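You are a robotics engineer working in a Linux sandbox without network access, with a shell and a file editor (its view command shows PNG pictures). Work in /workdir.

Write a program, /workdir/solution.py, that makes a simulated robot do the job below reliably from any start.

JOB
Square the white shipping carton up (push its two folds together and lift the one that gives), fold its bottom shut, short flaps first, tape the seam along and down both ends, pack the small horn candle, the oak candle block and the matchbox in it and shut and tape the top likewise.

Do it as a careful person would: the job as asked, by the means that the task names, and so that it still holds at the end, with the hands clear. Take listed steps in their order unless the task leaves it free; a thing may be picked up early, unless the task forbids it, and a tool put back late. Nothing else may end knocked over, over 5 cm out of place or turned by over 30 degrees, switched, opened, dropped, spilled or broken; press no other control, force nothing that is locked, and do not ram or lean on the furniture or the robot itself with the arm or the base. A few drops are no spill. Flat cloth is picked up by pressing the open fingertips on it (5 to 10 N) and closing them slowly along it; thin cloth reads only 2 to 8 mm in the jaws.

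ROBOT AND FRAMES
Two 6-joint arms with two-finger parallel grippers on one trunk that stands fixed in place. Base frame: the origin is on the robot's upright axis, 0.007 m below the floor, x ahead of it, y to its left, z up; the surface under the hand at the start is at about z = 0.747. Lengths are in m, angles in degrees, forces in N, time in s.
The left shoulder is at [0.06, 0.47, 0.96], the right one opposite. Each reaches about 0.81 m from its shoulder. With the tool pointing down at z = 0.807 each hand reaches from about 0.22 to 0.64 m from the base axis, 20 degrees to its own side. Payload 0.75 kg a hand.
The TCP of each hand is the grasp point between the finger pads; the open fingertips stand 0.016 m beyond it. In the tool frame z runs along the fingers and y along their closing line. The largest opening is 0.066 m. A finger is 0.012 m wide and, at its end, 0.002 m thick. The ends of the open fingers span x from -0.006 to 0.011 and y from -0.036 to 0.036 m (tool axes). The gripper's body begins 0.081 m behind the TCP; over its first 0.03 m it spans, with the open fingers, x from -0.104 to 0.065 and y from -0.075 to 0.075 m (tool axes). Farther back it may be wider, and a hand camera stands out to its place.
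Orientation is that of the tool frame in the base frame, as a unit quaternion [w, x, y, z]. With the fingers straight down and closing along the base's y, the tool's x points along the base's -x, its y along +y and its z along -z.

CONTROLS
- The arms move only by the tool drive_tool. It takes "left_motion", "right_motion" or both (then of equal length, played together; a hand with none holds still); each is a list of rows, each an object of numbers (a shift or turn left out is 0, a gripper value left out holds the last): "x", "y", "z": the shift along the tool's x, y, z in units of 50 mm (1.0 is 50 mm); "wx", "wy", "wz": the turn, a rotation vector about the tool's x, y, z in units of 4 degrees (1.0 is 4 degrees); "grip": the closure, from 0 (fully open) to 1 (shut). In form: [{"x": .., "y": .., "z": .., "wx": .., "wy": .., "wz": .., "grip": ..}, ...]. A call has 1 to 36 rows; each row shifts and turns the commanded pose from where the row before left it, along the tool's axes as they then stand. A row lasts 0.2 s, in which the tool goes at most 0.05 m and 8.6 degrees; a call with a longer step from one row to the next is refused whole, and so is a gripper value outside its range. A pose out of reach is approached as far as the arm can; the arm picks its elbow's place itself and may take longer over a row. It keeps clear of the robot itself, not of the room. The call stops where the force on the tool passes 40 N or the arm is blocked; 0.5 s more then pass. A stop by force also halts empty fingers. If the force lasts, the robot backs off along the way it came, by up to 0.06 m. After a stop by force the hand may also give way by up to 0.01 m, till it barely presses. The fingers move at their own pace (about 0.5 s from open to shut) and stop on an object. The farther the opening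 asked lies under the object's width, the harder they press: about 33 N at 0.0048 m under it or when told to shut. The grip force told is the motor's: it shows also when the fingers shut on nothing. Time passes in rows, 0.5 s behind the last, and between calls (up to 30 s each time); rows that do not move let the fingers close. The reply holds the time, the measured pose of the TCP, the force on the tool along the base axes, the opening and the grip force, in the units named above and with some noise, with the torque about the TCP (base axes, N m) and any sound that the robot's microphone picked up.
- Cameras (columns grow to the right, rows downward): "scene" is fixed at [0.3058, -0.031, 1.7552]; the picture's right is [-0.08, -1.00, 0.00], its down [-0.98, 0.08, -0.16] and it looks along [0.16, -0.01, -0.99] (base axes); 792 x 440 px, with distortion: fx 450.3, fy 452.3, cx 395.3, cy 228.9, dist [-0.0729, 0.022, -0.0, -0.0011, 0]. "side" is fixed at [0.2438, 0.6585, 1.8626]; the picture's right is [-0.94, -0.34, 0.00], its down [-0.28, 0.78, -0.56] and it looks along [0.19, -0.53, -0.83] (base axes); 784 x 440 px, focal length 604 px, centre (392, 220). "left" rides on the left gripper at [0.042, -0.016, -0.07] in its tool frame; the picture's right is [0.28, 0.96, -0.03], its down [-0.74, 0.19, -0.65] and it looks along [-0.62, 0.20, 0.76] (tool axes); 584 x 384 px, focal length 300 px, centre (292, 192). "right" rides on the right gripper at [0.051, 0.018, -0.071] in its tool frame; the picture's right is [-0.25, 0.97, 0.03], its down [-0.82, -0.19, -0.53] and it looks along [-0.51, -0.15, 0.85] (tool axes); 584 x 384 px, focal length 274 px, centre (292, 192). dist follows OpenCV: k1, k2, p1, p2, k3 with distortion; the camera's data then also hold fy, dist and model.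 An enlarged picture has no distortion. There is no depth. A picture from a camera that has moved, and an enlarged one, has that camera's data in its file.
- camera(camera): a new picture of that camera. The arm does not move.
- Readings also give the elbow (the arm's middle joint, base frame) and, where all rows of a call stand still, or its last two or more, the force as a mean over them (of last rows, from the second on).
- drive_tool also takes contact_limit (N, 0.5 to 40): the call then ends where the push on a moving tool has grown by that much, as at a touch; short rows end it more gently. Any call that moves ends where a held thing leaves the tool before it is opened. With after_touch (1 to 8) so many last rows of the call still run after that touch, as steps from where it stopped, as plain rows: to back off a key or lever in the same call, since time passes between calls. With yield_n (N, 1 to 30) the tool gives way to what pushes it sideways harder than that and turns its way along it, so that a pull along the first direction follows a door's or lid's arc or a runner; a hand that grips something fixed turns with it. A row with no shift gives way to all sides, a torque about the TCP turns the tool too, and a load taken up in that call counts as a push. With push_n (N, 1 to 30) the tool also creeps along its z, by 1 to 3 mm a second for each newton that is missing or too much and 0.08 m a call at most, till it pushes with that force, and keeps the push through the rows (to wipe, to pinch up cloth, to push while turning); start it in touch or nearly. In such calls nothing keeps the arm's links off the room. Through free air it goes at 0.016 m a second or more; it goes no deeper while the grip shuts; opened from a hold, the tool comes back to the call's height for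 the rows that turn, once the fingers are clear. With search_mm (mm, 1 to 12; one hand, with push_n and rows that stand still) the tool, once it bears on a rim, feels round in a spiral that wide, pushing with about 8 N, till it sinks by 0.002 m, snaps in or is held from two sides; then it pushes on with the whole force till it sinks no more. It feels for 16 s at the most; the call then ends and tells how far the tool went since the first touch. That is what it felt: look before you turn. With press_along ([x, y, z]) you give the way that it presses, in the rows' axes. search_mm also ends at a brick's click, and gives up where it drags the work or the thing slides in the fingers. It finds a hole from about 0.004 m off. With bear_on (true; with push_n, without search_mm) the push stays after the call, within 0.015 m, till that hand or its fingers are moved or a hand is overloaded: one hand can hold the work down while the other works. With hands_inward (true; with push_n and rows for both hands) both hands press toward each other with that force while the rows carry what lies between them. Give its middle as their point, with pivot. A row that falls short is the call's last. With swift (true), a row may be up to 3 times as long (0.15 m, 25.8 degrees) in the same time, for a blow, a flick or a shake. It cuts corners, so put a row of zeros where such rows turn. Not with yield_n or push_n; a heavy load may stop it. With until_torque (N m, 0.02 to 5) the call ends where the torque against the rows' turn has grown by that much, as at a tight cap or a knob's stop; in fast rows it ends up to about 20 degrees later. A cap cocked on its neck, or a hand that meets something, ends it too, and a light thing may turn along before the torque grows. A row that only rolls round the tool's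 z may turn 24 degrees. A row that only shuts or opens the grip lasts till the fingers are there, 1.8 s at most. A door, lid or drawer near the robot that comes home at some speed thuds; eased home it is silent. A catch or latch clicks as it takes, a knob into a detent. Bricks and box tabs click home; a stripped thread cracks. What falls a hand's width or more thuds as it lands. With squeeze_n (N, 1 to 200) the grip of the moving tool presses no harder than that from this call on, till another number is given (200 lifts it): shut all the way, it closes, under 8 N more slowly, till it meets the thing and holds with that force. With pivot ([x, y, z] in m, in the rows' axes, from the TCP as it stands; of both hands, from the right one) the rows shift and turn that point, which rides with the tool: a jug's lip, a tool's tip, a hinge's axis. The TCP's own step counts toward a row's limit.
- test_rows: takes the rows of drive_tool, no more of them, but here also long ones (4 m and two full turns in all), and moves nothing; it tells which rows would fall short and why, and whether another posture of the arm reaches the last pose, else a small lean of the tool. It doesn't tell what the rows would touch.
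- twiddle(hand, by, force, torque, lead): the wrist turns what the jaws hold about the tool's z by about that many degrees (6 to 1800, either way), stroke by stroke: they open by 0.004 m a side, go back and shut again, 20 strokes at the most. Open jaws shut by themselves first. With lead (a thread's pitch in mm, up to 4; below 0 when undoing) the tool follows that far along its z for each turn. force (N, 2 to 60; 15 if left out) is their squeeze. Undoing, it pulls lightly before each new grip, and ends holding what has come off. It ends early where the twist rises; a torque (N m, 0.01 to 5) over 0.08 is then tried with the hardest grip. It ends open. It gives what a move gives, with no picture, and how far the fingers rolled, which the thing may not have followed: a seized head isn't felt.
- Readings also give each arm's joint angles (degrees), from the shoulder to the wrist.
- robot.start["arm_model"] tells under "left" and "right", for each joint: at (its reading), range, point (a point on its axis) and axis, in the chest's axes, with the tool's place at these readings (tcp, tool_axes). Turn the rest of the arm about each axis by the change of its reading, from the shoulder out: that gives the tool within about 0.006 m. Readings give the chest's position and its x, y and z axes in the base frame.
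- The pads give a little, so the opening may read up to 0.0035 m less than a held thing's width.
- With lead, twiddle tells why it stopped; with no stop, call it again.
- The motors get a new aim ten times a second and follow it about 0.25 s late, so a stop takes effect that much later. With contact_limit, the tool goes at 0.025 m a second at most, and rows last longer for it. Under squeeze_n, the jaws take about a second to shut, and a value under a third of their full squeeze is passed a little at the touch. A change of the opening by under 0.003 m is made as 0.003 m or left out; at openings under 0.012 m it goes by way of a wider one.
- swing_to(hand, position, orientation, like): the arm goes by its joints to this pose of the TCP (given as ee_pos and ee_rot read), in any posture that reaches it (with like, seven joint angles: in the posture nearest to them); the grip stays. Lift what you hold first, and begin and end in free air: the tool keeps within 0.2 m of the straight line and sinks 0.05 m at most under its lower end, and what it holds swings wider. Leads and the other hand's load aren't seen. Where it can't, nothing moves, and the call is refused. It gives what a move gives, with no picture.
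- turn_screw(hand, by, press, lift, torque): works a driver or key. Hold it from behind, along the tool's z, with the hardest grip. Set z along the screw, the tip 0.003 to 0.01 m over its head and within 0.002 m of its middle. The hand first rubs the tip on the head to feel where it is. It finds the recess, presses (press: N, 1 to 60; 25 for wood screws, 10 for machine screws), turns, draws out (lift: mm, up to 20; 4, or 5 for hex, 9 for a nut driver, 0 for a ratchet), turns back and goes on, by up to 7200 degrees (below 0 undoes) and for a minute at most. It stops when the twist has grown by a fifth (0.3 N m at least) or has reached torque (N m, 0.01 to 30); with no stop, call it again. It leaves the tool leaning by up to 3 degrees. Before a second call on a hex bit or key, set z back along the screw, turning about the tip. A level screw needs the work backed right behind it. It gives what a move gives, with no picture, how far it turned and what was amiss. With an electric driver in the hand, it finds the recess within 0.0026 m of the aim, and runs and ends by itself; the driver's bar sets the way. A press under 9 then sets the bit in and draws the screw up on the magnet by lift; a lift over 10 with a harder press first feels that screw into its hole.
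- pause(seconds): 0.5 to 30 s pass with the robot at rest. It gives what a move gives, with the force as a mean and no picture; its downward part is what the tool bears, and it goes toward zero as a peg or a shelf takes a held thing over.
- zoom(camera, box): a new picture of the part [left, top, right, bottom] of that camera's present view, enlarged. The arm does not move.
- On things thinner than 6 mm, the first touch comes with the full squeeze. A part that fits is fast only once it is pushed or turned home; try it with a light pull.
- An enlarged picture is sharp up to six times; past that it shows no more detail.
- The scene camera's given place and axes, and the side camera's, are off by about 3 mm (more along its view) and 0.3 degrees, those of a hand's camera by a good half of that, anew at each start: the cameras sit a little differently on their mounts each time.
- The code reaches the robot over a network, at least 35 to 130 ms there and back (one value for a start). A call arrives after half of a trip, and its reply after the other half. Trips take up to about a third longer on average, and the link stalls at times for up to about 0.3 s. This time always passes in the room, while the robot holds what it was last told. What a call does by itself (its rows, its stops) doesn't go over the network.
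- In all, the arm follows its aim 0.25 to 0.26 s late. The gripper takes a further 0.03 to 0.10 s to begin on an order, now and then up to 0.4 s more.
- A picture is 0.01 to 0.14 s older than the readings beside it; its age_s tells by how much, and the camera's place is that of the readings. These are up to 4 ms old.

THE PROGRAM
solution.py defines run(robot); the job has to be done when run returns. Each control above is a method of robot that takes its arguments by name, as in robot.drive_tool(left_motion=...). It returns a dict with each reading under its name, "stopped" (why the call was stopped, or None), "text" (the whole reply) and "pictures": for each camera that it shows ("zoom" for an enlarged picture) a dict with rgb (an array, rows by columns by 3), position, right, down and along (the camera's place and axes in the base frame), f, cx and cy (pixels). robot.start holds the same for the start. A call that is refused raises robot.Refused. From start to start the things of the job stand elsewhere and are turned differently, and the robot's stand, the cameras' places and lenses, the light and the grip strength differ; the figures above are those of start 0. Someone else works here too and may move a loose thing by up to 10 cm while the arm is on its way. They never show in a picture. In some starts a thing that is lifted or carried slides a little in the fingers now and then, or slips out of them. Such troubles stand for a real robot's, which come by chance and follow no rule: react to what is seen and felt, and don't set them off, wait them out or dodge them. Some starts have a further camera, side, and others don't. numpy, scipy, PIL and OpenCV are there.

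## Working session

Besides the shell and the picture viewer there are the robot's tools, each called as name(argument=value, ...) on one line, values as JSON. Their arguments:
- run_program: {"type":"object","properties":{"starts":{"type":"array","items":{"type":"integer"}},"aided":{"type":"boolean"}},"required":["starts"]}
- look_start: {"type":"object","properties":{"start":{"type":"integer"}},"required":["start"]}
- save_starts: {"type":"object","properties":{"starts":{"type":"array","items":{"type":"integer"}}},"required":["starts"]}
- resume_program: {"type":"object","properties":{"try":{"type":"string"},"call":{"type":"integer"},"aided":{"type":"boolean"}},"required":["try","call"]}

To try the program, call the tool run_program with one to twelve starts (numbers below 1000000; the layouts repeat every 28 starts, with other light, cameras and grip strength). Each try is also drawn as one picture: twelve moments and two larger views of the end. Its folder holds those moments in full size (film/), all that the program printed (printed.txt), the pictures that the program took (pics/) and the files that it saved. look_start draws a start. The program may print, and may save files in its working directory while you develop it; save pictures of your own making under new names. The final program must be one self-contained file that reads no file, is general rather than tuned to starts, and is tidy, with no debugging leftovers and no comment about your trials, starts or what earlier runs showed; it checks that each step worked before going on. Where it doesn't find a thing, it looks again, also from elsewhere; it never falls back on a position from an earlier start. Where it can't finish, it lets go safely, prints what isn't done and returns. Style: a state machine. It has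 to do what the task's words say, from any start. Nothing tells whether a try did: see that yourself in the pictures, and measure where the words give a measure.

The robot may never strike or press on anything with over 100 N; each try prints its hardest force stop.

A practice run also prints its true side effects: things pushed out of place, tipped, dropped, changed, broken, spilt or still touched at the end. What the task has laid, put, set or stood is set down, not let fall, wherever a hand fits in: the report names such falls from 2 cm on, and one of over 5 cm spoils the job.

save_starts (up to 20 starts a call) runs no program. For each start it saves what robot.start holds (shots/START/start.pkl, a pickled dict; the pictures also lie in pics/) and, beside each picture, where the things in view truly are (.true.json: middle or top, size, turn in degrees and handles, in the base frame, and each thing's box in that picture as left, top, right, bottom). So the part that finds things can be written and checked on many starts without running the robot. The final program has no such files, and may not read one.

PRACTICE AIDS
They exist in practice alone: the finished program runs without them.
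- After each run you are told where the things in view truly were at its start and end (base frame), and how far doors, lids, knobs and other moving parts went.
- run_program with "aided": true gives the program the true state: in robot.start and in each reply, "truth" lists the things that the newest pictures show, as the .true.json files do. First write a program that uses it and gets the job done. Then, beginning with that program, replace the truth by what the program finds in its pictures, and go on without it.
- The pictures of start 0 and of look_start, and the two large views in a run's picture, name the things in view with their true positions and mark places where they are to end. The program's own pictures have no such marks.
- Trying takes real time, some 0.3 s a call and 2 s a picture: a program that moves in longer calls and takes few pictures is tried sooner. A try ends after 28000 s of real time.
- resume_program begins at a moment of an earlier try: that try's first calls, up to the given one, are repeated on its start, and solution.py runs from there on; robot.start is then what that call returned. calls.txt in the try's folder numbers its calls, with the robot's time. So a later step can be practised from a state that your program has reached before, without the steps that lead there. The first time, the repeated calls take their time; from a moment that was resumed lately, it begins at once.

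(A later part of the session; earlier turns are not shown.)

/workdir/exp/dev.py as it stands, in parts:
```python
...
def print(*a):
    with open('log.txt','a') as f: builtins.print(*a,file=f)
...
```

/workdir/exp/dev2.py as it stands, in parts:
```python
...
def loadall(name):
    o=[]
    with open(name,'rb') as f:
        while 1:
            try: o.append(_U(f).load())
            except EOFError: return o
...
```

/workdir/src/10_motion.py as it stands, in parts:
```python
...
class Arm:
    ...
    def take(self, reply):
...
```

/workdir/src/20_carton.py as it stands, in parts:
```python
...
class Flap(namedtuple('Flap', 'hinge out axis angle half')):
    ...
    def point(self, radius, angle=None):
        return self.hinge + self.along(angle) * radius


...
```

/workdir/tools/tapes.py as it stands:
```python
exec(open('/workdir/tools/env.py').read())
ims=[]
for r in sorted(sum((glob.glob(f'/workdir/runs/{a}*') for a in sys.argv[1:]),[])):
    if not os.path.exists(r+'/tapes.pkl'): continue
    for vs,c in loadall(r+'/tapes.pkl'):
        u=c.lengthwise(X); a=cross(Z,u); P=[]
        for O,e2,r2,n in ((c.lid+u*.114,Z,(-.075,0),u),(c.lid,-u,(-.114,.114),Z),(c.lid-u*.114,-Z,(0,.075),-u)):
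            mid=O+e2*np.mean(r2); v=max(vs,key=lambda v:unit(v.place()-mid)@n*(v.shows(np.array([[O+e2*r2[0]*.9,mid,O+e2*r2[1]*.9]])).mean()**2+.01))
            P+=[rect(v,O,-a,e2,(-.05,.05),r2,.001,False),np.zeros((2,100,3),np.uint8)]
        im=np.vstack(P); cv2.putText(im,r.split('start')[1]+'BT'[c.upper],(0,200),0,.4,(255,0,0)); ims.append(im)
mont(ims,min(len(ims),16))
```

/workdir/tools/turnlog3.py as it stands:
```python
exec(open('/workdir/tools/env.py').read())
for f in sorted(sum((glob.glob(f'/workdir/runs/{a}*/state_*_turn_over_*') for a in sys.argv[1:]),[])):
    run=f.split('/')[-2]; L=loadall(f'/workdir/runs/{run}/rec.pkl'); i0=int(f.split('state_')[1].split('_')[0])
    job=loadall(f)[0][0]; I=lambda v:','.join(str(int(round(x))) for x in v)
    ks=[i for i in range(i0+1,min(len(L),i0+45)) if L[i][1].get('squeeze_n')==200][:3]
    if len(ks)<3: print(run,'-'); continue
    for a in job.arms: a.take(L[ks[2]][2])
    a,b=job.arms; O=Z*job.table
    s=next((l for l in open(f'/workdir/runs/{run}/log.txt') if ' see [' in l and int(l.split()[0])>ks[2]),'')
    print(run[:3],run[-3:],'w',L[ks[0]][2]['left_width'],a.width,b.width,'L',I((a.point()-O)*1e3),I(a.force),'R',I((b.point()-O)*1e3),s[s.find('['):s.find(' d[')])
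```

run_program(starts=[227,228,221,246,248,257,223], aided=true)

```text
start 227: the program ran to its end; ended at 1303 s after 755 calls; force stops 0; side effects: none; picture: runs/071_start227/film.png
truly, at the start (base frame, m): white shipping carton middle [0.401, -0.091, 0.747], turned -67.0 degrees; small horn candle middle [0.372, 0.076, 0.759], turned 115.0 degrees; white shipping carton inside top [0.36, -0.109, 0.824], turned -67.0 degrees; oak candle block middle [0.522, 0.054, 0.764], turned -68.0 degrees; matchbox middle [0.597, -0.052, 0.757], turned 46.0 degrees; folded blue t-shirt middle [0.405, 0.274, 0.777], turned -85.0 degrees; folded blue t-shirt middle [0.414, 0.279, 0.756], turned -88.0 degrees; white shipping carton back bottom flap middle [0.377, -0.264, 0.757], turned to 0.0 degrees (shut 90.0, open 0.0); white shipping carton left wall middle [0.388, -0.059, 0.754], turned to 2.0 degrees (shut 90.0, open 0.0); white shipping carton left top flap middle [0.466, -0.026, 0.754], turned to 0.0 degrees (shut 90.0, open 0.0); white shipping carton back wall middle [0.459, -0.23, 0.757], turned to 178.0 degrees (shut 90.0, open 0.0); white shipping carton left bottom flap middle [0.309, -0.092, 0.754], turned to 0.0 degrees (shut 90.0, open 0.0); white shipping carton front bottom flap middle [0.319, -0.126, 0.747], turned to 0.0 degrees (shut 90.0, open 0.0); white shipping carton right wall middle [0.472, -0.262, 0.75], turned to 2.0 degrees (shut 90.0, open 0.0); white shipping carton front top flap middle [0.483, -0.057, 0.747], turned to 0.0 degrees (shut 90.0, open 0.0); white shipping carton back top flap middle [0.541, -0.196, 0.757], turned to 0.0 degrees (shut 90.0, open 0.0)
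truly, at the end (base frame, m): white shipping carton middle [0.449, -0.024, 0.798], turned -40.0 degrees; small horn candle middle [0.367, -0.085, 0.764], turned 49.0 degrees; oak candle block middle [0.415, -0.047, 0.769], turned -129.0 degrees; folded blue t-shirt middle [0.405, 0.274, 0.777], turned -85.0 degrees; folded blue t-shirt middle [0.414, 0.279, 0.756], turned -88.0 degrees; white shipping carton right top flap middle [0.458, -0.133, 0.845], turned to 90.2 degrees (shut 90.0, open 0.0); red tape gun middle [0.555, -0.513, 0.775], turned -25.0 degrees; white shipping carton back top flap middle [0.381, -0.117, 0.849], turned to 90.2 degrees (shut 90.0, open 0.0); white shipping carton back wall middle [0.356, -0.146, 0.798], turned to 92.6 degrees (shut 90.0, open 0.0); white shipping carton right wall middle [0.489, -0.157, 0.798], turned to 87.4 degrees (shut 90.0, open 0.0); blue t-shirt middle [0.682, 0.283, 0.777], its own corners (two of the hem, then the upper outer ends) [[0.76, 0.293, 0.747], [0.689, 0.28, 0.747], [0.626, 0.378, 0.747], [0.741, 0.21, 0.747]], the middle of its top edge [0.597, 0.3, 0.751], 20% lying open; white shipping carton front top flap middle [0.425, -0.053, 0.849], turned to 90.3 degrees (shut 90.0, open 0.0); white shipping carton back bottom flap middle [0.381, -0.117, 0.747], turned to 90.0 degrees (shut 90.0, open 0.0); white shipping carton left top flap middle [0.347, -0.037, 0.845], turned to 90.2 degrees (shut 90.0, open 0.0); white shipping carton front bottom flap middle [0.425, -0.053, 0.747], turned to 90.0 degrees (shut 90.0, open 0.0)
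truly, parts that move: white shipping carton back bottom flap turns from 90 (shut) to 0 (open) degrees: 0 at the start, -7.1 to 90.3 on the way, 90 at the end; white shipping carton left wall turns from 90 (shut) to 0 (open) degrees: 2 at the start, 2 to 135 on the way, 87.4 at the end; white shipping carton left top flap turns from 90 (shut) to 0 (open) degrees: 0 at the start, -42.8 to 145.6 on the way, 90.2 at the end; white shipping carton back wall turns from 90 (shut) to 0 (open) degrees: 178 at the start, 45 to 178 on the way, 92.6 at the end; white shipping carton left bottom flap turns from 90 (shut) to 0 (open) degrees: 0 at the start, -3.6 to 148.7 on the way, 89.7 at the end; white shipping carton front bottom flap turns from 90 (shut) to 0 (open) degrees: 0 at the start, -2.9 to 90.3 on the way, 90 at the end; white shipping carton right wall turns from 90 (shut) to 0 (open) degrees: 2 at the start, 2 to 135 on the way, 87.4 at the end; white shipping carton front top flap turns from 90 (shut) to 0 (open) degrees: 0 at the start, -41.7 to 90.3 on the way, 90.3 at the end
The carton is packed, shut and taped.

start 228: the program ran to its end; ended at 1369 s after 816 calls; force stops 0; side effects: none; picture: runs/071_start228/film.png
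truly, at the start (base frame, m): white shipping carton middle [0.362, -0.171, 0.747], turned -96.0 degrees; small horn candle middle [0.371, 0.019, 0.759], turned 79.0 degrees; white shipping carton inside top [0.318, -0.166, 0.823], turned -96.0 degrees; oak candle block middle [0.515, 0.002, 0.763], turned 52.0 degrees; matchbox middle [0.603, -0.111, 0.755], turned -165.0 degrees; white shipping carton back wall middle [0.347, -0.32, 0.756], turned to 178.0 degrees (shut 90.0, open 0.0); white shipping carton back bottom flap middle [0.258, -0.311, 0.756], turned to 0.0 degrees (shut 90.0, open 0.0); white shipping carton back top flap middle [0.435, -0.329, 0.756], turned to 0.0 degrees (shut 90.0, open 0.0); folded blue t-shirt middle [0.428, 0.202, 0.776], turned -92.0 degrees; white shipping carton front bottom flap middle [0.274, -0.162, 0.747], turned to 0.0 degrees (shut 90.0, open 0.0); white shipping carton front top flap middle [0.451, -0.18, 0.747], turned to 0.0 degrees (shut 90.0, open 0.0); white shipping carton left wall middle [0.366, -0.136, 0.753], turned to 2.0 degrees (shut 90.0, open 0.0); folded blue t-shirt middle [0.438, 0.205, 0.755], turned -94.0 degrees; white shipping carton left bottom flap middle [0.281, -0.127, 0.753], turned to 0.0 degrees (shut 90.0, open 0.0); white shipping carton left top flap middle [0.45, -0.145, 0.753], turned to 0.0 degrees (shut 90.0, open 0.0); red tape gun middle [0.424, -0.555, 0.774], turned -23.0 degrees
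truly, at the end (base frame, m): white shipping carton middle [0.456, -0.024, 0.797], turned -40.0 degrees; small horn candle middle [0.376, -0.083, 0.764], turned 45.0 degrees; white shipping carton inside top [0.407, -0.082, 0.753], turned -40.0 degrees; oak candle block middle [0.42, -0.048, 0.768], turned -39.0 degrees; matchbox middle [0.483, -0.098, 0.763], turned 140.0 degrees; red tape gun middle [0.427, -0.567, 0.774], turned -33.0 degrees; folded blue t-shirt middle [0.428, 0.202, 0.776], turned -92.0 degrees; white shipping carton right top flap middle [0.464, -0.133, 0.844], turned to 90.3 degrees (shut 90.0, open 0.0); folded blue t-shirt middle [0.438, 0.205, 0.755], turned -94.0 degrees; white shipping carton back top flap middle [0.387, -0.116, 0.848], turned to 90.3 degrees (shut 90.0, open 0.0); white shipping carton back wall middle [0.362, -0.145, 0.797], turned to 92.6 degrees (shut 90.0, open 0.0); white shipping carton right wall middle [0.494, -0.157, 0.797], turned to 87.4 degrees (shut 90.0, open 0.0); white shipping carton front top flap middle [0.432, -0.053, 0.848], turned to 90.3 degrees (shut 90.0, open 0.0); white shipping carton back bottom flap middle [0.387, -0.116, 0.747], turned to 90.0 degrees (shut 90.0, open 0.0); white shipping carton left top flap middle [0.354, -0.036, 0.844], turned to 90.2 degrees (shut 90.0, open 0.0); white shipping carton front bottom flap middle [0.432, -0.053, 0.747], turned to 90.0 degrees (shut 90.0, open 0.0)
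truly, parts that move: white shipping carton back wall turns from 90 (shut) to 0 (open) degrees: 178 at the start, 45 to 178 on the way, 92.6 at the end; white shipping carton back bottom flap turns from 90 (shut) to 0 (open) degrees: 0 at the start, -6.9 to 90.3 on the way, 90 at the end; white shipping carton back top flap turns from 90 (shut) to 0 (open) degrees: 0 at the start, -39.1 to 90.3 on the way, 90.3 at the end; white shipping carton front bottom flap turns from 90 (shut) to 0 (open) degrees: 0 at the start, -2.9 to 90.3 on the way, 90 at the end; white shipping carton front top flap turns from 90 (shut) to 0 (open) degrees: 0 at the start, -39.1 to 90.3 on the way, 90.3 at the end; white shipping carton left wall turns from 90 (shut) to 0 (open) degrees: 2 at the start, 2 to 135 on the way, 87.4 at the end; white shipping carton left bottom flap turns from 90 (shut) to 0 (open) degrees: 0 at the start, -3.5 to 148.8 on the way, 89.7 at the end; white shipping carton left top flap turns from 90 (shut) to 0 (open) degrees: 0 at the start, -42.6 to 148.7 on the way, 90.2 at the end
The carton is packed, shut and taped.

start 221: the program ran to its end; ended at 1183 s after 704 calls; force stops 0; side effects: none; picture: runs/071_start221/film.png
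truly, at the start (base frame, m): white shipping carton middle [0.455, -0.055, 0.741], turned -80.0 degrees; small horn candle middle [0.368, 0.165, 0.752], turned 113.0 degrees; white shipping carton inside top [0.411, -0.063, 0.818], turned -80.0 degrees; oak candle block middle [0.626, 0.224, 0.758], turned 49.0 degrees; matchbox middle [0.522, 0.116, 0.751], turned 35.0 degrees; white shipping carton left bottom flap middle [0.365, -0.035, 0.748], turned to 0.0 degrees (shut 90.0, open 0.0); white shipping carton front bottom flap middle [0.368, -0.071, 0.741], turned to 0.0 degrees (shut 90.0, open 0.0); white shipping carton back bottom flap middle [0.395, -0.218, 0.75], turned to 0.0 degrees (shut 90.0, open 0.0); white shipping carton left wall middle [0.449, -0.02, 0.748], turned to 2.0 degrees (shut 90.0, open 0.0); white shipping carton right bottom flap middle [0.405, -0.252, 0.744], turned to -0.0 degrees (shut 90.0, open 0.0); folded blue t-shirt middle [0.424, 0.389, 0.771], turned -86.0 degrees; white shipping carton back wall middle [0.482, -0.202, 0.75], turned to 178.0 degrees (shut 90.0, open 0.0); folded blue t-shirt middle [0.434, 0.394, 0.749], turned -88.0 degrees; white shipping carton right wall middle [0.489, -0.237, 0.744], turned to 2.0 degrees (shut 90.0, open 0.0); white shipping carton left top flap middle [0.533, -0.005, 0.748], turned to 0.0 degrees (shut 90.0, open 0.0); white shipping carton front top flap middle [0.543, -0.039, 0.741], turned to 0.0 degrees (shut 90.0, open 0.0)
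truly, at the end (base frame, m): white shipping carton middle [0.454, -0.029, 0.792], turned -40.0 degrees; small horn candle middle [0.369, -0.092, 0.763], turned 55.0 degrees; white shipping carton inside top [0.405, -0.087, 0.747], turned -40.0 degrees; oak candle block middle [0.418, -0.055, 0.763], turned -38.0 degrees; matchbox middle [0.476, -0.098, 0.758], turned -40.0 degrees; folded blue t-shirt middle [0.424, 0.389, 0.771], turned -86.0 degrees; folded blue t-shirt middle [0.434, 0.394, 0.749], turned -88.0 degrees; red tape gun middle [0.511, -0.395, 0.768], turned 16.0 degrees; white shipping carton right top flap middle [0.462, -0.138, 0.838], turned to 90.2 degrees (shut 90.0, open 0.0); white shipping carton back top flap middle [0.385, -0.121, 0.842], turned to 90.3 degrees (shut 90.0, open 0.0); white shipping carton back wall middle [0.36, -0.15, 0.792], turned to 92.6 degrees (shut 90.0, open 0.0); white shipping carton right wall middle [0.492, -0.162, 0.792], turned to 87.4 degrees (shut 90.0, open 0.0); blue t-shirt middle [0.701, 0.394, 0.771], its own corners (two of the hem, then the upper outer ends) [[0.78, 0.403, 0.741], [0.708, 0.391, 0.741], [0.647, 0.49, 0.741], [0.76, 0.32, 0.741]], the middle of its top edge [0.616, 0.412, 0.744], 20% lying open; white shipping carton front top flap middle [0.43, -0.058, 0.842], turned to 90.3 degrees (shut 90.0, open 0.0); white shipping carton back bottom flap middle [0.385, -0.121, 0.741], turned to 90.0 degrees (shut 90.0, open 0.0); white shipping carton left top flap middle [0.352, -0.04, 0.838], turned to 90.9 degrees (shut 90.0, open 0.0)
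truly, parts that move: white shipping carton left bottom flap turns from 90 (shut) to 0 (open) degrees: 0 at the start, -5.3 to 148.8 on the way, 89.7 at the end; white shipping carton front bottom flap turns from 90 (shut) to 0 (open) degrees: 0 at the start, -4.6 to 90.3 on the way, 90 at the end; white shipping carton back bottom flap turns from 90 (shut) to 0 (open) degrees: 0 at the start, -7.1 to 90.3 on the way, 90 at the end; white shipping carton left wall turns from 90 (shut) to 0 (open) degrees: 2 at the start, 2 to 135 on the way, 87.4 at the end; white shipping carton right bottom flap turns from 90 (shut) to 0 (open) degrees: -0 at the start, -0.3 to 148.7 on the way, 89.7 at the end; white shipping carton back wall turns from 90 (shut) to 0 (open) degrees: 178 at the start, 45 to 178 on the way, 92.6 at the end; white shipping carton right wall turns from 90 (shut) to 0 (open) degrees: 2 at the start, 2 to 135 on the way, 87.4 at the end; white shipping carton left top flap turns from 90 (shut) to 0 (open) degrees: 0 at the start, -43.5 to 148.5 on the way, 90.9 at the end
The carton is packed, shut and taped.

start 246: the program ran to its end; ended at 1272 s after 810 calls; force stops 0; side effects: none; picture: runs/071_start246/film.png
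truly, at the start (base frame, m): white shipping carton middle [0.486, 0.02, 0.747], turned -120.0 degrees; small horn candle middle [0.35, 0.227, 0.759], turned 104.0 degrees; white shipping carton inside top [0.447, 0.042, 0.823], turned -120.0 degrees; oak candle block middle [0.514, 0.277, 0.763], turned -171.0 degrees; matchbox middle [0.651, 0.234, 0.756], turned 69.0 degrees; white shipping carton back bottom flap middle [0.335, -0.066, 0.756], turned to 0.0 degrees (shut 90.0, open 0.0); white shipping carton right bottom flap middle [0.321, -0.099, 0.749], turned to -0.0 degrees (shut 90.0, open 0.0); white shipping carton back wall middle [0.412, -0.11, 0.756], turned to 178.0 degrees (shut 90.0, open 0.0); white shipping carton front bottom flap middle [0.409, 0.064, 0.747], turned to 0.0 degrees (shut 90.0, open 0.0); white shipping carton left bottom flap middle [0.43, 0.092, 0.753], turned to 0.0 degrees (shut 90.0, open 0.0); folded blue t-shirt middle [0.407, 0.411, 0.776], turned -88.0 degrees; white shipping carton back top flap middle [0.489, -0.154, 0.756], turned to 0.0 degrees (shut 90.0, open 0.0); white shipping carton left wall middle [0.504, 0.05, 0.753], turned to 2.0 degrees (shut 90.0, open 0.0); folded blue t-shirt middle [0.417, 0.415, 0.755], turned -90.0 degrees; white shipping carton front top flap middle [0.564, -0.024, 0.747], turned to 0.0 degrees (shut 90.0, open 0.0); white shipping carton left top flap middle [0.577, 0.009, 0.753], turned to 0.0 degrees (shut 90.0, open 0.0)
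truly, at the end (base frame, m): white shipping carton middle [0.455, -0.031, 0.797], turned -41.0 degrees; small horn candle middle [0.372, -0.095, 0.771], turned 54.0 degrees; white shipping carton inside top [0.405, -0.089, 0.753], turned -41.0 degrees; oak candle block middle [0.418, -0.054, 0.768], turned 51.0 degrees; matchbox middle [0.473, -0.1, 0.763], turned -41.0 degrees; folded blue t-shirt middle [0.407, 0.411, 0.776], turned -88.0 degrees; red tape gun middle [0.427, -0.365, 0.774], turned 21.0 degrees; folded blue t-shirt middle [0.417, 0.415, 0.755], turned -90.0 degrees; white shipping carton right top flap middle [0.462, -0.14, 0.844], turned to 90.3 degrees (shut 90.0, open 0.0); white shipping carton back top flap middle [0.384, -0.123, 0.848], turned to 90.3 degrees (shut 90.0, open 0.0); white shipping carton back wall middle [0.36, -0.152, 0.797], turned to 92.6 degrees (shut 90.0, open 0.0); white shipping carton right wall middle [0.492, -0.164, 0.797], turned to 87.4 degrees (shut 90.0, open 0.0); blue t-shirt middle [0.684, 0.406, 0.777], its own corners (two of the hem, then the upper outer ends) [[0.763, 0.412, 0.746], [0.691, 0.402, 0.746], [0.633, 0.504, 0.746], [0.74, 0.33, 0.746]], the middle of its top edge [0.6, 0.427, 0.75], 20% lying open; white shipping carton front top flap middle [0.43, -0.06, 0.848], turned to 90.3 degrees (shut 90.0, open 0.0); white shipping carton back bottom flap middle [0.384, -0.123, 0.747], turned to 90.0 degrees (shut 90.0, open 0.0); white shipping carton left top flap middle [0.352, -0.042, 0.844], turned to 90.3 degrees (shut 90.0, open 0.0)
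truly, parts that move: white shipping carton back bottom flap turns from 90 (shut) to 0 (open) degrees: 0 at the start, -7.5 to 90.3 on the way, 90 at the end; white shipping carton right bottom flap turns from 90 (shut) to 0 (open) degrees: -0 at the start, -0 to 148.9 on the way, 89.7 at the end; white shipping carton back wall turns from 90 (shut) to 0 (open) degrees: 178 at the start, 45 to 178 on the way, 92.6 at the end; white shipping carton front bottom flap turns from 90 (shut) to 0 (open) degrees: 0 at the start, 0 to 90.3 on the way, 90 at the end; white shipping carton left bottom flap turns from 90 (shut) to 0 (open) degrees: 0 at the start, -0.1 to 148.7 on the way, 89.7 at the end; white shipping carton back top flap turns from 90 (shut) to 0 (open) degrees: 0 at the start, -42 to 90.3 on the way, 90.3 at the end; white shipping carton left wall turns from 90 (shut) to 0 (open) degrees: 2 at the start, 2 to 135 on the way, 87.4 at the end; white shipping carton front top flap turns from 90 (shut) to 0 (open) degrees: 0 at the start, -41.7 to 90.3 on the way, 90.3 at the end
The carton is packed, shut and taped.

start 248: the program ran to its end; ended at 1488 s after 896 calls; force stops 0; side effects: none; picture: runs/071_start248/film.png
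truly, at the start (base frame, m): white shipping carton middle [0.414, -0.097, 0.75], turned -93.0 degrees; small horn candle middle [0.376, 0.108, 0.763], turned 106.0 degrees; white shipping carton inside top [0.37, -0.095, 0.827], turned -93.0 degrees; oak candle block middle [0.568, 0.101, 0.766], turned -91.0 degrees; matchbox middle [0.583, 0.008, 0.76], turned -83.0 degrees; white shipping carton front bottom flap middle [0.326, -0.093, 0.75], turned to 0.0 degrees (shut 90.0, open 0.0); white shipping carton back bottom flap middle [0.319, -0.243, 0.759], turned to 0.0 degrees (shut 90.0, open 0.0); white shipping carton left bottom flap middle [0.331, -0.058, 0.757], turned to 0.0 degrees (shut 90.0, open 0.0); white shipping carton back wall middle [0.408, -0.247, 0.759], turned to 178.0 degrees (shut 90.0, open 0.0); white shipping carton left wall middle [0.416, -0.062, 0.757], turned to 2.0 degrees (shut 90.0, open 0.0); folded blue t-shirt middle [0.425, 0.295, 0.78], turned -86.0 degrees; white shipping carton front top flap middle [0.503, -0.101, 0.75], turned to 0.0 degrees (shut 90.0, open 0.0); white shipping carton back top flap middle [0.497, -0.251, 0.759], turned to 0.0 degrees (shut 90.0, open 0.0); white shipping carton left top flap middle [0.501, -0.066, 0.757], turned to 0.0 degrees (shut 90.0, open 0.0); folded blue t-shirt middle [0.435, 0.299, 0.759], turned -89.0 degrees
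truly, at the end (base frame, m): white shipping carton middle [0.459, -0.036, 0.801], turned -40.0 degrees; small horn candle middle [0.375, -0.094, 0.768], turned 48.0 degrees; white shipping carton inside top [0.409, -0.095, 0.756], turned -40.0 degrees; oak candle block middle [0.422, -0.06, 0.772], turned -129.0 degrees; matchbox middle [0.479, -0.103, 0.767], turned -40.0 degrees; folded blue t-shirt middle [0.425, 0.295, 0.78], turned -86.0 degrees; folded blue t-shirt middle [0.435, 0.299, 0.759], turned -89.0 degrees; white shipping carton right top flap middle [0.467, -0.146, 0.848], turned to 90.2 degrees (shut 90.0, open 0.0); red tape gun middle [0.574, -0.507, 0.778], turned 47.0 degrees; white shipping carton back top flap middle [0.39, -0.129, 0.851], turned to 90.3 degrees (shut 90.0, open 0.0); white shipping carton back wall middle [0.365, -0.158, 0.801], turned to 92.6 degrees (shut 90.0, open 0.0); white shipping carton right wall middle [0.497, -0.169, 0.801], turned to 87.4 degrees (shut 90.0, open 0.0); white shipping carton front top flap middle [0.434, -0.066, 0.851], turned to 90.3 degrees (shut 90.0, open 0.0); white shipping carton back bottom flap middle [0.39, -0.129, 0.75], turned to 90.0 degrees (shut 90.0, open 0.0); blue t-shirt middle [0.703, 0.296, 0.781], its own corners (two of the hem, then the upper outer ends) [[0.781, 0.304, 0.75], [0.71, 0.293, 0.75], [0.65, 0.393, 0.75], [0.76, 0.222, 0.75]], the middle of its top edge [0.618, 0.315, 0.754], 20% lying open; white shipping carton left top flap middle [0.357, -0.049, 0.848], turned to 90.3 degrees (shut 90.0, open 0.0)
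truly, parts that move: white shipping carton front bottom flap turns from 90 (shut) to 0 (open) degrees: 0 at the start, -3 to 90.3 on the way, 90 at the end; white shipping carton back bottom flap turns from 90 (shut) to 0 (open) degrees: 0 at the start, -7.3 to 90.3 on the way, 90 at the end; white shipping carton left bottom flap turns from 90 (shut) to 0 (open) degrees: 0 at the start, -3.1 to 148.6 on the way, 89.7 at the end; white shipping carton back wall turns from 90 (shut) to 0 (open) degrees: 178 at the start, 45 to 178 on the way, 92.6 at the end; white shipping carton left wall turns from 90 (shut) to 0 (open) degrees: 2 at the start, 2 to 135 on the way, 87.4 at the end; white shipping carton front top flap turns from 90 (shut) to 0 (open) degrees: 0 at the start, -41.7 to 90.3 on the way, 90.3 at the end; white shipping carton back top flap turns from 90 (shut) to 0 (open) degrees: 0 at the start, -42.2 to 90.3 on the way, 90.3 at the end; white shipping carton left top flap turns from 90 (shut) to 0 (open) degrees: 0 at the start, -43.2 to 148.7 on the way, 90.3 at the end
The carton is packed, shut and taped.

start 257: the program ran to its end; ended at 1244 s after 758 calls; force stops 0; side effects: none; picture: runs/071_start257/film.png
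truly, at the start (base frame, m): white shipping carton middle [0.432, -0.222, 0.74], turned -107.0 degrees; small horn candle middle [0.349, 0.006, 0.752], turned 110.0 degrees; white shipping carton inside top [0.389, -0.209, 0.817], turned -107.0 degrees; oak candle block middle [0.508, -0.013, 0.757], turned 51.0 degrees; matchbox middle [0.592, -0.078, 0.75], turned 90.0 degrees; folded blue t-shirt middle [0.424, 0.188, 0.769], turned -95.0 degrees; white shipping carton back wall middle [0.387, -0.365, 0.749], turned to 178.0 degrees (shut 90.0, open 0.0); folded blue t-shirt middle [0.434, 0.191, 0.748], turned -97.0 degrees; white shipping carton back top flap middle [0.471, -0.392, 0.749], turned to 0.0 degrees (shut 90.0, open 0.0); white shipping carton back bottom flap middle [0.302, -0.338, 0.749], turned to 0.0 degrees (shut 90.0, open 0.0); white shipping carton left bottom flap middle [0.361, -0.163, 0.746], turned to 0.0 degrees (shut 90.0, open 0.0); red tape gun middle [0.42, -0.58, 0.767], turned -36.0 degrees; white shipping carton front top flap middle [0.517, -0.249, 0.74], turned to 0.0 degrees (shut 90.0, open 0.0); white shipping carton left wall middle [0.442, -0.189, 0.746], turned to 2.0 degrees (shut 90.0, open 0.0); white shipping carton front bottom flap middle [0.347, -0.195, 0.74], turned to 0.0 degrees (shut 90.0, open 0.0); white shipping carton left top flap middle [0.523, -0.214, 0.746], turned to 0.0 degrees (shut 90.0, open 0.0)
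truly, at the end (base frame, m): white shipping carton middle [0.451, -0.027, 0.791], turned -40.0 degrees; small horn candle middle [0.37, -0.085, 0.757], turned 51.0 degrees; white shipping carton inside top [0.401, -0.086, 0.746], turned -40.0 degrees; oak candle block middle [0.416, -0.056, 0.763], turned -131.0 degrees; matchbox middle [0.474, -0.097, 0.757], turned -40.0 degrees; red tape gun middle [0.42, -0.581, 0.767], turned -35.0 degrees; folded blue t-shirt middle [0.424, 0.188, 0.769], turned -95.0 degrees; white shipping carton right top flap middle [0.459, -0.137, 0.837], turned to 90.3 degrees (shut 90.0, open 0.0); white shipping carton back top flap middle [0.382, -0.12, 0.841], turned to 90.3 degrees (shut 90.0, open 0.0); folded blue t-shirt middle [0.434, 0.191, 0.748], turned -97.0 degrees; white shipping carton right wall middle [0.489, -0.16, 0.791], turned to 87.4 degrees (shut 90.0, open 0.0); white shipping carton back wall middle [0.357, -0.149, 0.791], turned to 92.6 degrees (shut 90.0, open 0.0); carton leaflet middle [0.726, -0.339, 0.871], turned -98.0 degrees; white shipping carton front top flap middle [0.426, -0.056, 0.841], turned to 90.3 degrees (shut 90.0, open 0.0); white shipping carton back bottom flap middle [0.382, -0.12, 0.74], turned to 90.0 degrees (shut 90.0, open 0.0); white shipping carton left top flap middle [0.349, -0.039, 0.837], turned to 90.4 degrees (shut 90.0, open 0.0)
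truly, parts that move: white shipping carton back wall turns from 90 (shut) to 0 (open) degrees: 178 at the start, 45 to 178 on the way, 92.6 at the end; white shipping carton back top flap turns from 90 (shut) to 0 (open) degrees: 0 at the start, -41.9 to 90.3 on the way, 90.3 at the end; white shipping carton back bottom flap turns from 90 (shut) to 0 (open) degrees: 0 at the start, -6.7 to 90.3 on the way, 90 at the end; white shipping carton left bottom flap turns from 90 (shut) to 0 (open) degrees: 0 at the start, -0.5 to 149.2 on the way, 89.7 at the end; white shipping carton front top flap turns from 90 (shut) to 0 (open) degrees: 0 at the start, -39.6 to 90.3 on the way, 90.3 at the end; white shipping carton left wall turns from 90 (shut) to 0 (open) degrees: 2 at the start, 2 to 135 on the way, 87.4 at the end; white shipping carton front bottom flap turns from 90 (shut) to 0 (open) degrees: 0 at the start, 0 to 90.3 on the way, 90 at the end; white shipping carton left top flap turns from 90 (shut) to 0 (open) degrees: 0 at the start, -42.3 to 146.9 on the way, 90.4 at the end
The carton is packed, shut and taped.

start 223: the program ran to its end; ended at 1347 s after 793 calls; force stops 0; side effects: none; picture: runs/071_start223/film.png
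truly, at the start (base frame, m): white shipping carton middle [0.51, -0.207, 0.747], turned -104.0 degrees; small horn candle middle [0.335, -0.006, 0.759], turned 93.0 degrees; white shipping carton inside top [0.467, -0.196, 0.824], turned -104.0 degrees; oak candle block middle [0.512, -0.021, 0.764], turned 62.0 degrees; matchbox middle [0.618, -0.061, 0.756], turned 133.0 degrees; folded blue t-shirt middle [0.408, 0.186, 0.776], turned -96.0 degrees; white shipping carton back bottom flap middle [0.388, -0.331, 0.756], turned to 0.0 degrees (shut 90.0, open 0.0); white shipping carton back wall middle [0.475, -0.352, 0.756], turned to 178.0 degrees (shut 90.0, open 0.0); folded blue t-shirt middle [0.419, 0.189, 0.755], turned -98.0 degrees; white shipping carton left bottom flap middle [0.436, -0.152, 0.753], turned to 0.0 degrees (shut 90.0, open 0.0); white shipping carton front bottom flap middle [0.424, -0.186, 0.747], turned to -0.0 degrees (shut 90.0, open 0.0); white shipping carton back top flap middle [0.561, -0.373, 0.756], turned to 0.0 degrees (shut 90.0, open 0.0); red tape gun middle [0.366, -0.598, 0.774], turned 32.0 degrees; white shipping carton left wall middle [0.518, -0.173, 0.753], turned to 2.0 degrees (shut 90.0, open 0.0); white shipping carton front top flap middle [0.596, -0.228, 0.747], turned to -0.0 degrees (shut 90.0, open 0.0); white shipping carton left top flap middle [0.601, -0.193, 0.753], turned to 0.0 degrees (shut 90.0, open 0.0)
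truly, at the end (base frame, m): white shipping carton middle [0.45, -0.025, 0.798], turned -40.0 degrees; small horn candle middle [0.366, -0.081, 0.764], turned 47.0 degrees; white shipping carton inside top [0.401, -0.083, 0.753], turned -40.0 degrees; oak candle block middle [0.415, -0.052, 0.77], turned 51.0 degrees; matchbox middle [0.475, -0.096, 0.763], turned -42.0 degrees; white shipping carton right top flap middle [0.459, -0.134, 0.844], turned to 90.6 degrees (shut 90.0, open 0.0); folded blue t-shirt middle [0.408, 0.187, 0.776], turned -97.0 degrees; white shipping carton back top flap middle [0.381, -0.117, 0.848], turned to 90.3 degrees (shut 90.0, open 0.0); red tape gun middle [0.365, -0.633, 0.774], turned -2.0 degrees; folded blue t-shirt middle [0.419, 0.189, 0.755], turned -98.0 degrees; white shipping carton right wall middle [0.489, -0.158, 0.798], turned to 87.4 degrees (shut 90.0, open 0.0); white shipping carton back wall middle [0.356, -0.146, 0.798], turned to 92.6 degrees (shut 90.0, open 0.0); white shipping carton front top flap middle [0.426, -0.054, 0.848], turned to 90.3 degrees (shut 90.0, open 0.0); white shipping carton back bottom flap middle [0.381, -0.117, 0.747], turned to 90.0 degrees (shut 90.0, open 0.0); white shipping carton left top flap middle [0.348, -0.037, 0.844], turned to 90.2 degrees (shut 90.0, open 0.0); white shipping carton front bottom flap middle [0.426, -0.054, 0.747], turned to 90.0 degrees (shut 90.0, open 0.0)
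truly, parts that move: white shipping carton back bottom flap turns from 90 (shut) to 0 (open) degrees: 0 at the start, -6.8 to 90.3 on the way, 90 at the end; white shipping carton back wall turns from 90 (shut) to 0 (open) degrees: 178 at the start, 45 to 178 on the way, 92.6 at the end; white shipping carton left bottom flap turns from 90 (shut) to 0 (open) degrees: 0 at the start, -4.7 to 149.1 on the way, 89.7 at the end; white shipping carton front bottom flap turns from 90 (shut) to 0 (open) degrees: -0 at the start, -3 to 90.3 on the way, 90 at the end; white shipping carton back top flap turns from 90 (shut) to 0 (open) degrees: 0 at the start, -39 to 90.3 on the way, 90.3 at the end; white shipping carton left wall turns from 90 (shut) to 0 (open) degrees: 2 at the start, 2 to 135 on the way, 87.4 at the end; white shipping carton front top flap turns from 90 (shut) to 0 (open) degrees: -0 at the start, -39.1 to 90.3 on the way, 90.3 at the end; white shipping carton left top flap turns from 90 (shut) to 0 (open) degrees: 0 at the start, -41.8 to 148.6 on the way, 90.2 at the end
The carton is packed, shut and taped.
```

```bash
cd /workdir; grep -E "TROUBLE|POOR|unseen|NOT TAPED|leant|STOPPED|REFUSED|tight|felt|thud|Error" runs/071*/log.txt | cut -c10-200 | head -60; python3 tools/turnlog3.py 071
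```

```text
start221/log.txt:487 t815   unseen Block
start223/log.txt:STOPPED 769 1311.4 stopped in row 23 (right hand): the held thing left the tool; the commanded pose is now the measured one
start223/log.txt:  ! 769 heard: thud
start223/log.txt:771 t1313 TROUBLE stopped in row 23 (right hand): the held thing left the tool; the commanded pose is now the measured one ['put_back', 'put', 'reach', 'travel', 'sweep', 'fo
start228/log.txt:  REFUSED swing_to it found no way there; nothing moved [-1.0, -8.0, 0.0, 130.0, 50.0, 7.0, 4.0]
start228/log.txt:  REFUSED swing_to it found no way there; nothing moved [-0.0, -8.0, 0.0, 128.0, 47.0, 9.0, 10.0]
start228/log.txt:  REFUSED swing_to it found no way there; nothing moved [0.0, -8.0, 0.0, 127.0, 44.0, 10.0, 16.0]
start228/log.txt:  REFUSED swing_to it found no way there; nothing moved [1.0, -9.0, 0.0, 125.0, 41.0, 12.0, 22.0]
start228/log.txt:  REFUSED swing_to it found no way there; nothing moved [2.0, -9.0, 0.0, 123.0, 38.0, 14.0, 28.0]
start228/log.txt:331 t588 TROUBLE a pose was out of reach ['reach', 'travel', 'sweep', 'follow', 'play', 'play']
start246/log.txt:  REFUSED swing_to it found no way there; nothing moved [13.0, -12.0, 0.0, 130.0, 11.0, 6.0, 96.0]
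start246/log.txt:  REFUSED swing_to it found no way there; nothing moved [14.0, -12.0, 0.0, 129.0, 15.0, 7.0, 97.0]
start246/log.txt:  REFUSED swing_to it found no way there; nothing moved [14.0, -13.0, 0.0, 128.0, 18.0, 8.0, 98.0]
start246/log.txt:  REFUSED swing_to it found no way there; nothing moved [15.0, -13.0, 0.0, 128.0, 22.0, 8.0, 98.0]
start246/log.txt:  REFUSED swing_to it found no way there; nothing moved [15.0, -14.0, 0.0, 127.0, 25.0, 9.0, 99.0]
start246/log.txt:599 t984 TROUBLE a pose was out of reach ['reach', 'travel', 'sweep', 'follow', 'play', 'play']
start246/log.txt:709 t1134  NOT TAPED
start248/log.txt:529 t897   unseen Matchbox
start248/log.txt:711 t1206  NOT TAPED
start248/log.txt:805 t1344  NOT TAPED
071 221 w 0.0042 0.0029 0.0029 L 308,-83,169 2,-9,1 R 450,-134,133 [411 -36 793] y-21 th87 [90 90 90 90  3  0 -1 -1] 0.71/165
071 223 w 0.0049 0.0034 0.0042 L 312,-84,166 1,-8,0 R 456,-136,137 [390 -22 801] y-20 th87 [90 90 90 90  4 -1  0 -1] 0.76/136
071 227 w 0.0048 0.0029 0.0034 L 307,-83,165 1,-10,0 R 450,-134,134 [402 -36 801] y-20 th87 [90 90 90 90  5  0  0 -1] 0.74/172
071 228 w 0.0046 0.0034 0.0034 L 310,-84,166 1,-10,0 R 453,-135,136 [396 -24 798] y-19 th87 [90 90 90 90  4  0 -1 -1] 0.78/127
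071 246 w 0.0048 0.0032 0.0032 L 308,-85,166 0,-9,1 R 452,-138,135 [401 -36 798] y-20 th87 [90 90 90 90  4  0 -1 -1] 0.77/196
071 248 w 0.0051 0.0032 0.0032 L 307,-85,166 0,-8,1 R 451,-138,138 [401 -35 800] y-20 th87 [90 90 90 90  3  0 -1 -1] 0.71/176
071 257 w 0.0035 0.0023 0.0027 L 312,-80,158 2,-2,-2 R 454,-132,136 [431 -40 793] y-21 th87 [90 90 90 90  3  0  0  1] 0.71/151
```

```bash
cd /workdir; python3 tools/tapelog.py 071_start246 071_start248 071_start223; tail -8 runs/071_start223/log.txt | cut -c1-150; cat > tools/joints.py <<'E'
exec(open('/workdir/tools/env.py').read())
run=sys.argv[1]; job=loadall(glob.glob(f'/workdir/runs/{run}/state_*')[0])[0][0]; L=loadall(f'/workdir/runs/{run}/rec.pkl'); I=lambda v:','.join(str(int(round(x))) for x in v)
for i in range(int(sys.argv[2]),int(sys.argv[3])):
    l=L[i]
    if l[0] in('camera','zoom','pause'): continue
    for a in job.arms: a.take(l[2])
    print(i,l[0][:5],round(l[2]['clock'],1),*[f"{a.name[0]} p{I(a.point()*1e3)} q{I(np.degrees(a.read))} F{I(a.force)} w{a.width*1e3:.1f}" for a in job.arms],l[2]['text'].partition('heard:')[2].split('\n')[0])
E
python3 tools/joints.py 071_start223 764 772;python3 tools/joints.py 071_start228 324 331; python3 tools/joints.py 071_start246 592 599; python3 tools/tapes.py 071
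```

```text
071_start246 249 33 67:140,-6/48°rr 73:37,23/6°rrr 92:-103,22/-26°rrrr 0:-141,-5/-74°rr 2:-120,113/-45°S
071_start246 637 33 54:142,-7/48°rr 60:40,23/-1°rrr 77:-104,21/-20°rrrr 85:-141,-6/-66°Srr 87:-122,113/-45°S
071_start246 730 33 49:141,-8/48°r 57:33,24/-0°rrr 74:-103,22/-20°rrr 82:-142,-5/-66°rr 84:-122,112/-45°S
071_start248 303 30 19:141,-9/48°r 25:38,25/-0°rrr 40:-105,20/-20°rrrr 48:-141,-8/-74°rr 50:-119,108/-45°S
071_start248 639 30 56:140,-7/48°r 62:39,24/-0°rrr 81:-107,25/-19°rrrr 87:-138,-7/-70°rr 89:-119,113/-45°S
071_start248 729 29 46:141,-7/48°rr 54:35,25/0°rrr 73:-107,27/-20°rrrr 81:-140,-7/-70°rr 83:-120,110/-45°S
071_start248 822 30 40:140,-8/48°r 48:36,24/-0°rrr 67:-105,26/-20°rrrrr 73:-140,-6/-70°rr 75:-119,111/-45°S
071_start223 347 23 64:142,-7/48°rw22.8 72:36,28/-0°rr 89:-106,24/-20°rrrr 93:-140,-7/-74°rrw23.2 95:-118,111/-45°Sw23.2
071_start223 711 23 28:141,-8/48°rr 36:35,25/0°rrr 53:-107,22/-20°rrrr 61:-141,-6/-67°rSrSrw23.2 63:-117,110/-45°Sw23.2
  ! 769 heard: thud
771 t1313 TROUBLE stopped in row 23 (right hand): the held thing left the tool; the commanded pose is now the measured one ['put_back', 'put', 'reach'
771 t1313 recover
783 t1327  see [401 -85 801] y-40 th87 [90 90 90 90 90 91 90 90] 0.60/143 d[0 0 0] r[1 0 0] c-0 f[ 0 -1  0  0]
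786 t1332  TAPED
791 t1339   refind Gun [ 321 -648  748] -2 [0.6 0.5 0.6] y-0.1 k0.999
791 t1339 finish
793 t1347 END
765 drive 1296.4 l p442,3,928 q34,48,53,55,78,-95 F-2,0,-6 w30.0 r p248,66,1107 q89,23,69,119,-73,30 F-1,17,-2 w23.2 
767 drive 1304.6 l p442,3,928 q34,48,53,55,78,-95 F-1,0,-6 w30.0 r p513,-373,1097 q14,-16,126,67,-6,-40 F10,5,-3 w23.2 
768 swing 1305.7 l p442,3,928 q34,48,53,55,78,-95 F0,1,-6 w30.0 r p500,-430,1085 q0,-19,126,63,10,-46 F11,2,-1 w23.2 
769 drive 1311.4 l p442,4,928 q34,48,53,55,78,-95 F-5,3,-1 w30.0 r p353,-629,848 q-54,9,133,59,51,-129 F1,-2,0 w0.0  thud
770 swing 1312.2 l p442,3,929 q34,48,53,55,78,-95 F8,-6,-4 w30.0 r p353,-629,848 q-54,9,133,59,51,-129 F0,-2,-1 w0.0 
771 swing 1313.1 l p442,3,929 q34,48,53,55,78,-95 F5,-4,-5 w30.0 r p354,-629,849 q-54,9,133,60,51,-129 F1,-1,1 w0.0 
324 drive 576.6 l p285,23,1091 q64,20,55,-2,89,6 F0,0,-6 w66.1 r p361,-546,791 q-6,7,156,41,-25,-18 F6,-1,-1 w50.2 
325 drive 578.1 l p285,23,1091 q64,20,55,-2,89,6 F1,0,-6 w66.1 r p381,-556,759 q-9,18,151,29,-29,-8 F-5,2,5 w50.2 
326 drive 579.5 l p285,23,1091 q64,20,55,-2,89,6 F0,0,-7 w66.1 r p382,-557,758 q-8,19,151,30,-29,-8 F-6,1,4 w22.0 
327 drive 581.8 l p285,23,1091 q64,20,55,-2,89,6 F1,0,-7 w66.1 r p382,-558,843 q-9,-4,149,85,-14,-66 F-1,1,-7 w22.0 
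328 drive 583.4 l p285,23,1091 q64,20,55,-2,89,6 F0,0,-6 w66.1 r p437,-522,884 q-6,-5,143,78,-7,-47 F1,2,-5 w22.0 
329 drive 586.3 l p285,23,1091 q64,20,55,-2,89,6 F1,1,-5 w66.1 r p478,-476,932 q-2,-7,136,161,-4,-117 F0,-3,-11 w22.0 
330 swing 587.1 l p285,23,1091 q64,20,55,-2,89,6 F0,1,-5 w66.1 r p478,-476,932 q-2,-7,136,164,-4,-120 F0,-1,-11 w22.0 
592 drive 972.0 l p319,34,1021 q58,18,71,4,75,-1 F2,-1,-5 w66.0 r p381,-403,789 q-2,9,152,-43,-24,26 F2,3,0 w49.8 
593 drive 973.3 l p319,34,1021 q58,18,71,4,75,-1 F2,-1,-5 w66.0 r p400,-392,757 q1,20,147,-31,-27,16 F-5,-2,6 w49.8 
594 drive 974.5 l p319,34,1021 q58,18,71,4,75,-1 F1,-2,-5 w66.0 r p402,-392,757 q2,20,147,-30,-27,16 F-3,-2,2 w22.0 
595 drive 976.7 l p319,34,1021 q58,18,71,4,75,-1 F1,-1,-4 w66.0 r p401,-391,842 q1,-1,146,-84,-16,72 F0,0,-8 w21.8 
596 drive 979.8 l p319,34,1021 q58,18,71,4,75,-1 F2,-1,-5 w66.0 r p468,-388,920 q6,-6,139,-41,-7,82 F1,-5,-8 w21.8 
597 drive 981.9 l p319,34,1021 q58,18,71,4,75,-1 F1,-2,-4 w66.0 r p481,-364,963 q10,-9,135,-83,-3,165 F2,-2,-4 w21.8 
598 swing 982.7 l p319,34,1021 q58,18,71,4,75,-1 F2,0,-5 w66.0 r p481,-364,963 q10,-9,135,-84,-3,166 F2,-2,-4 w21.8 
```

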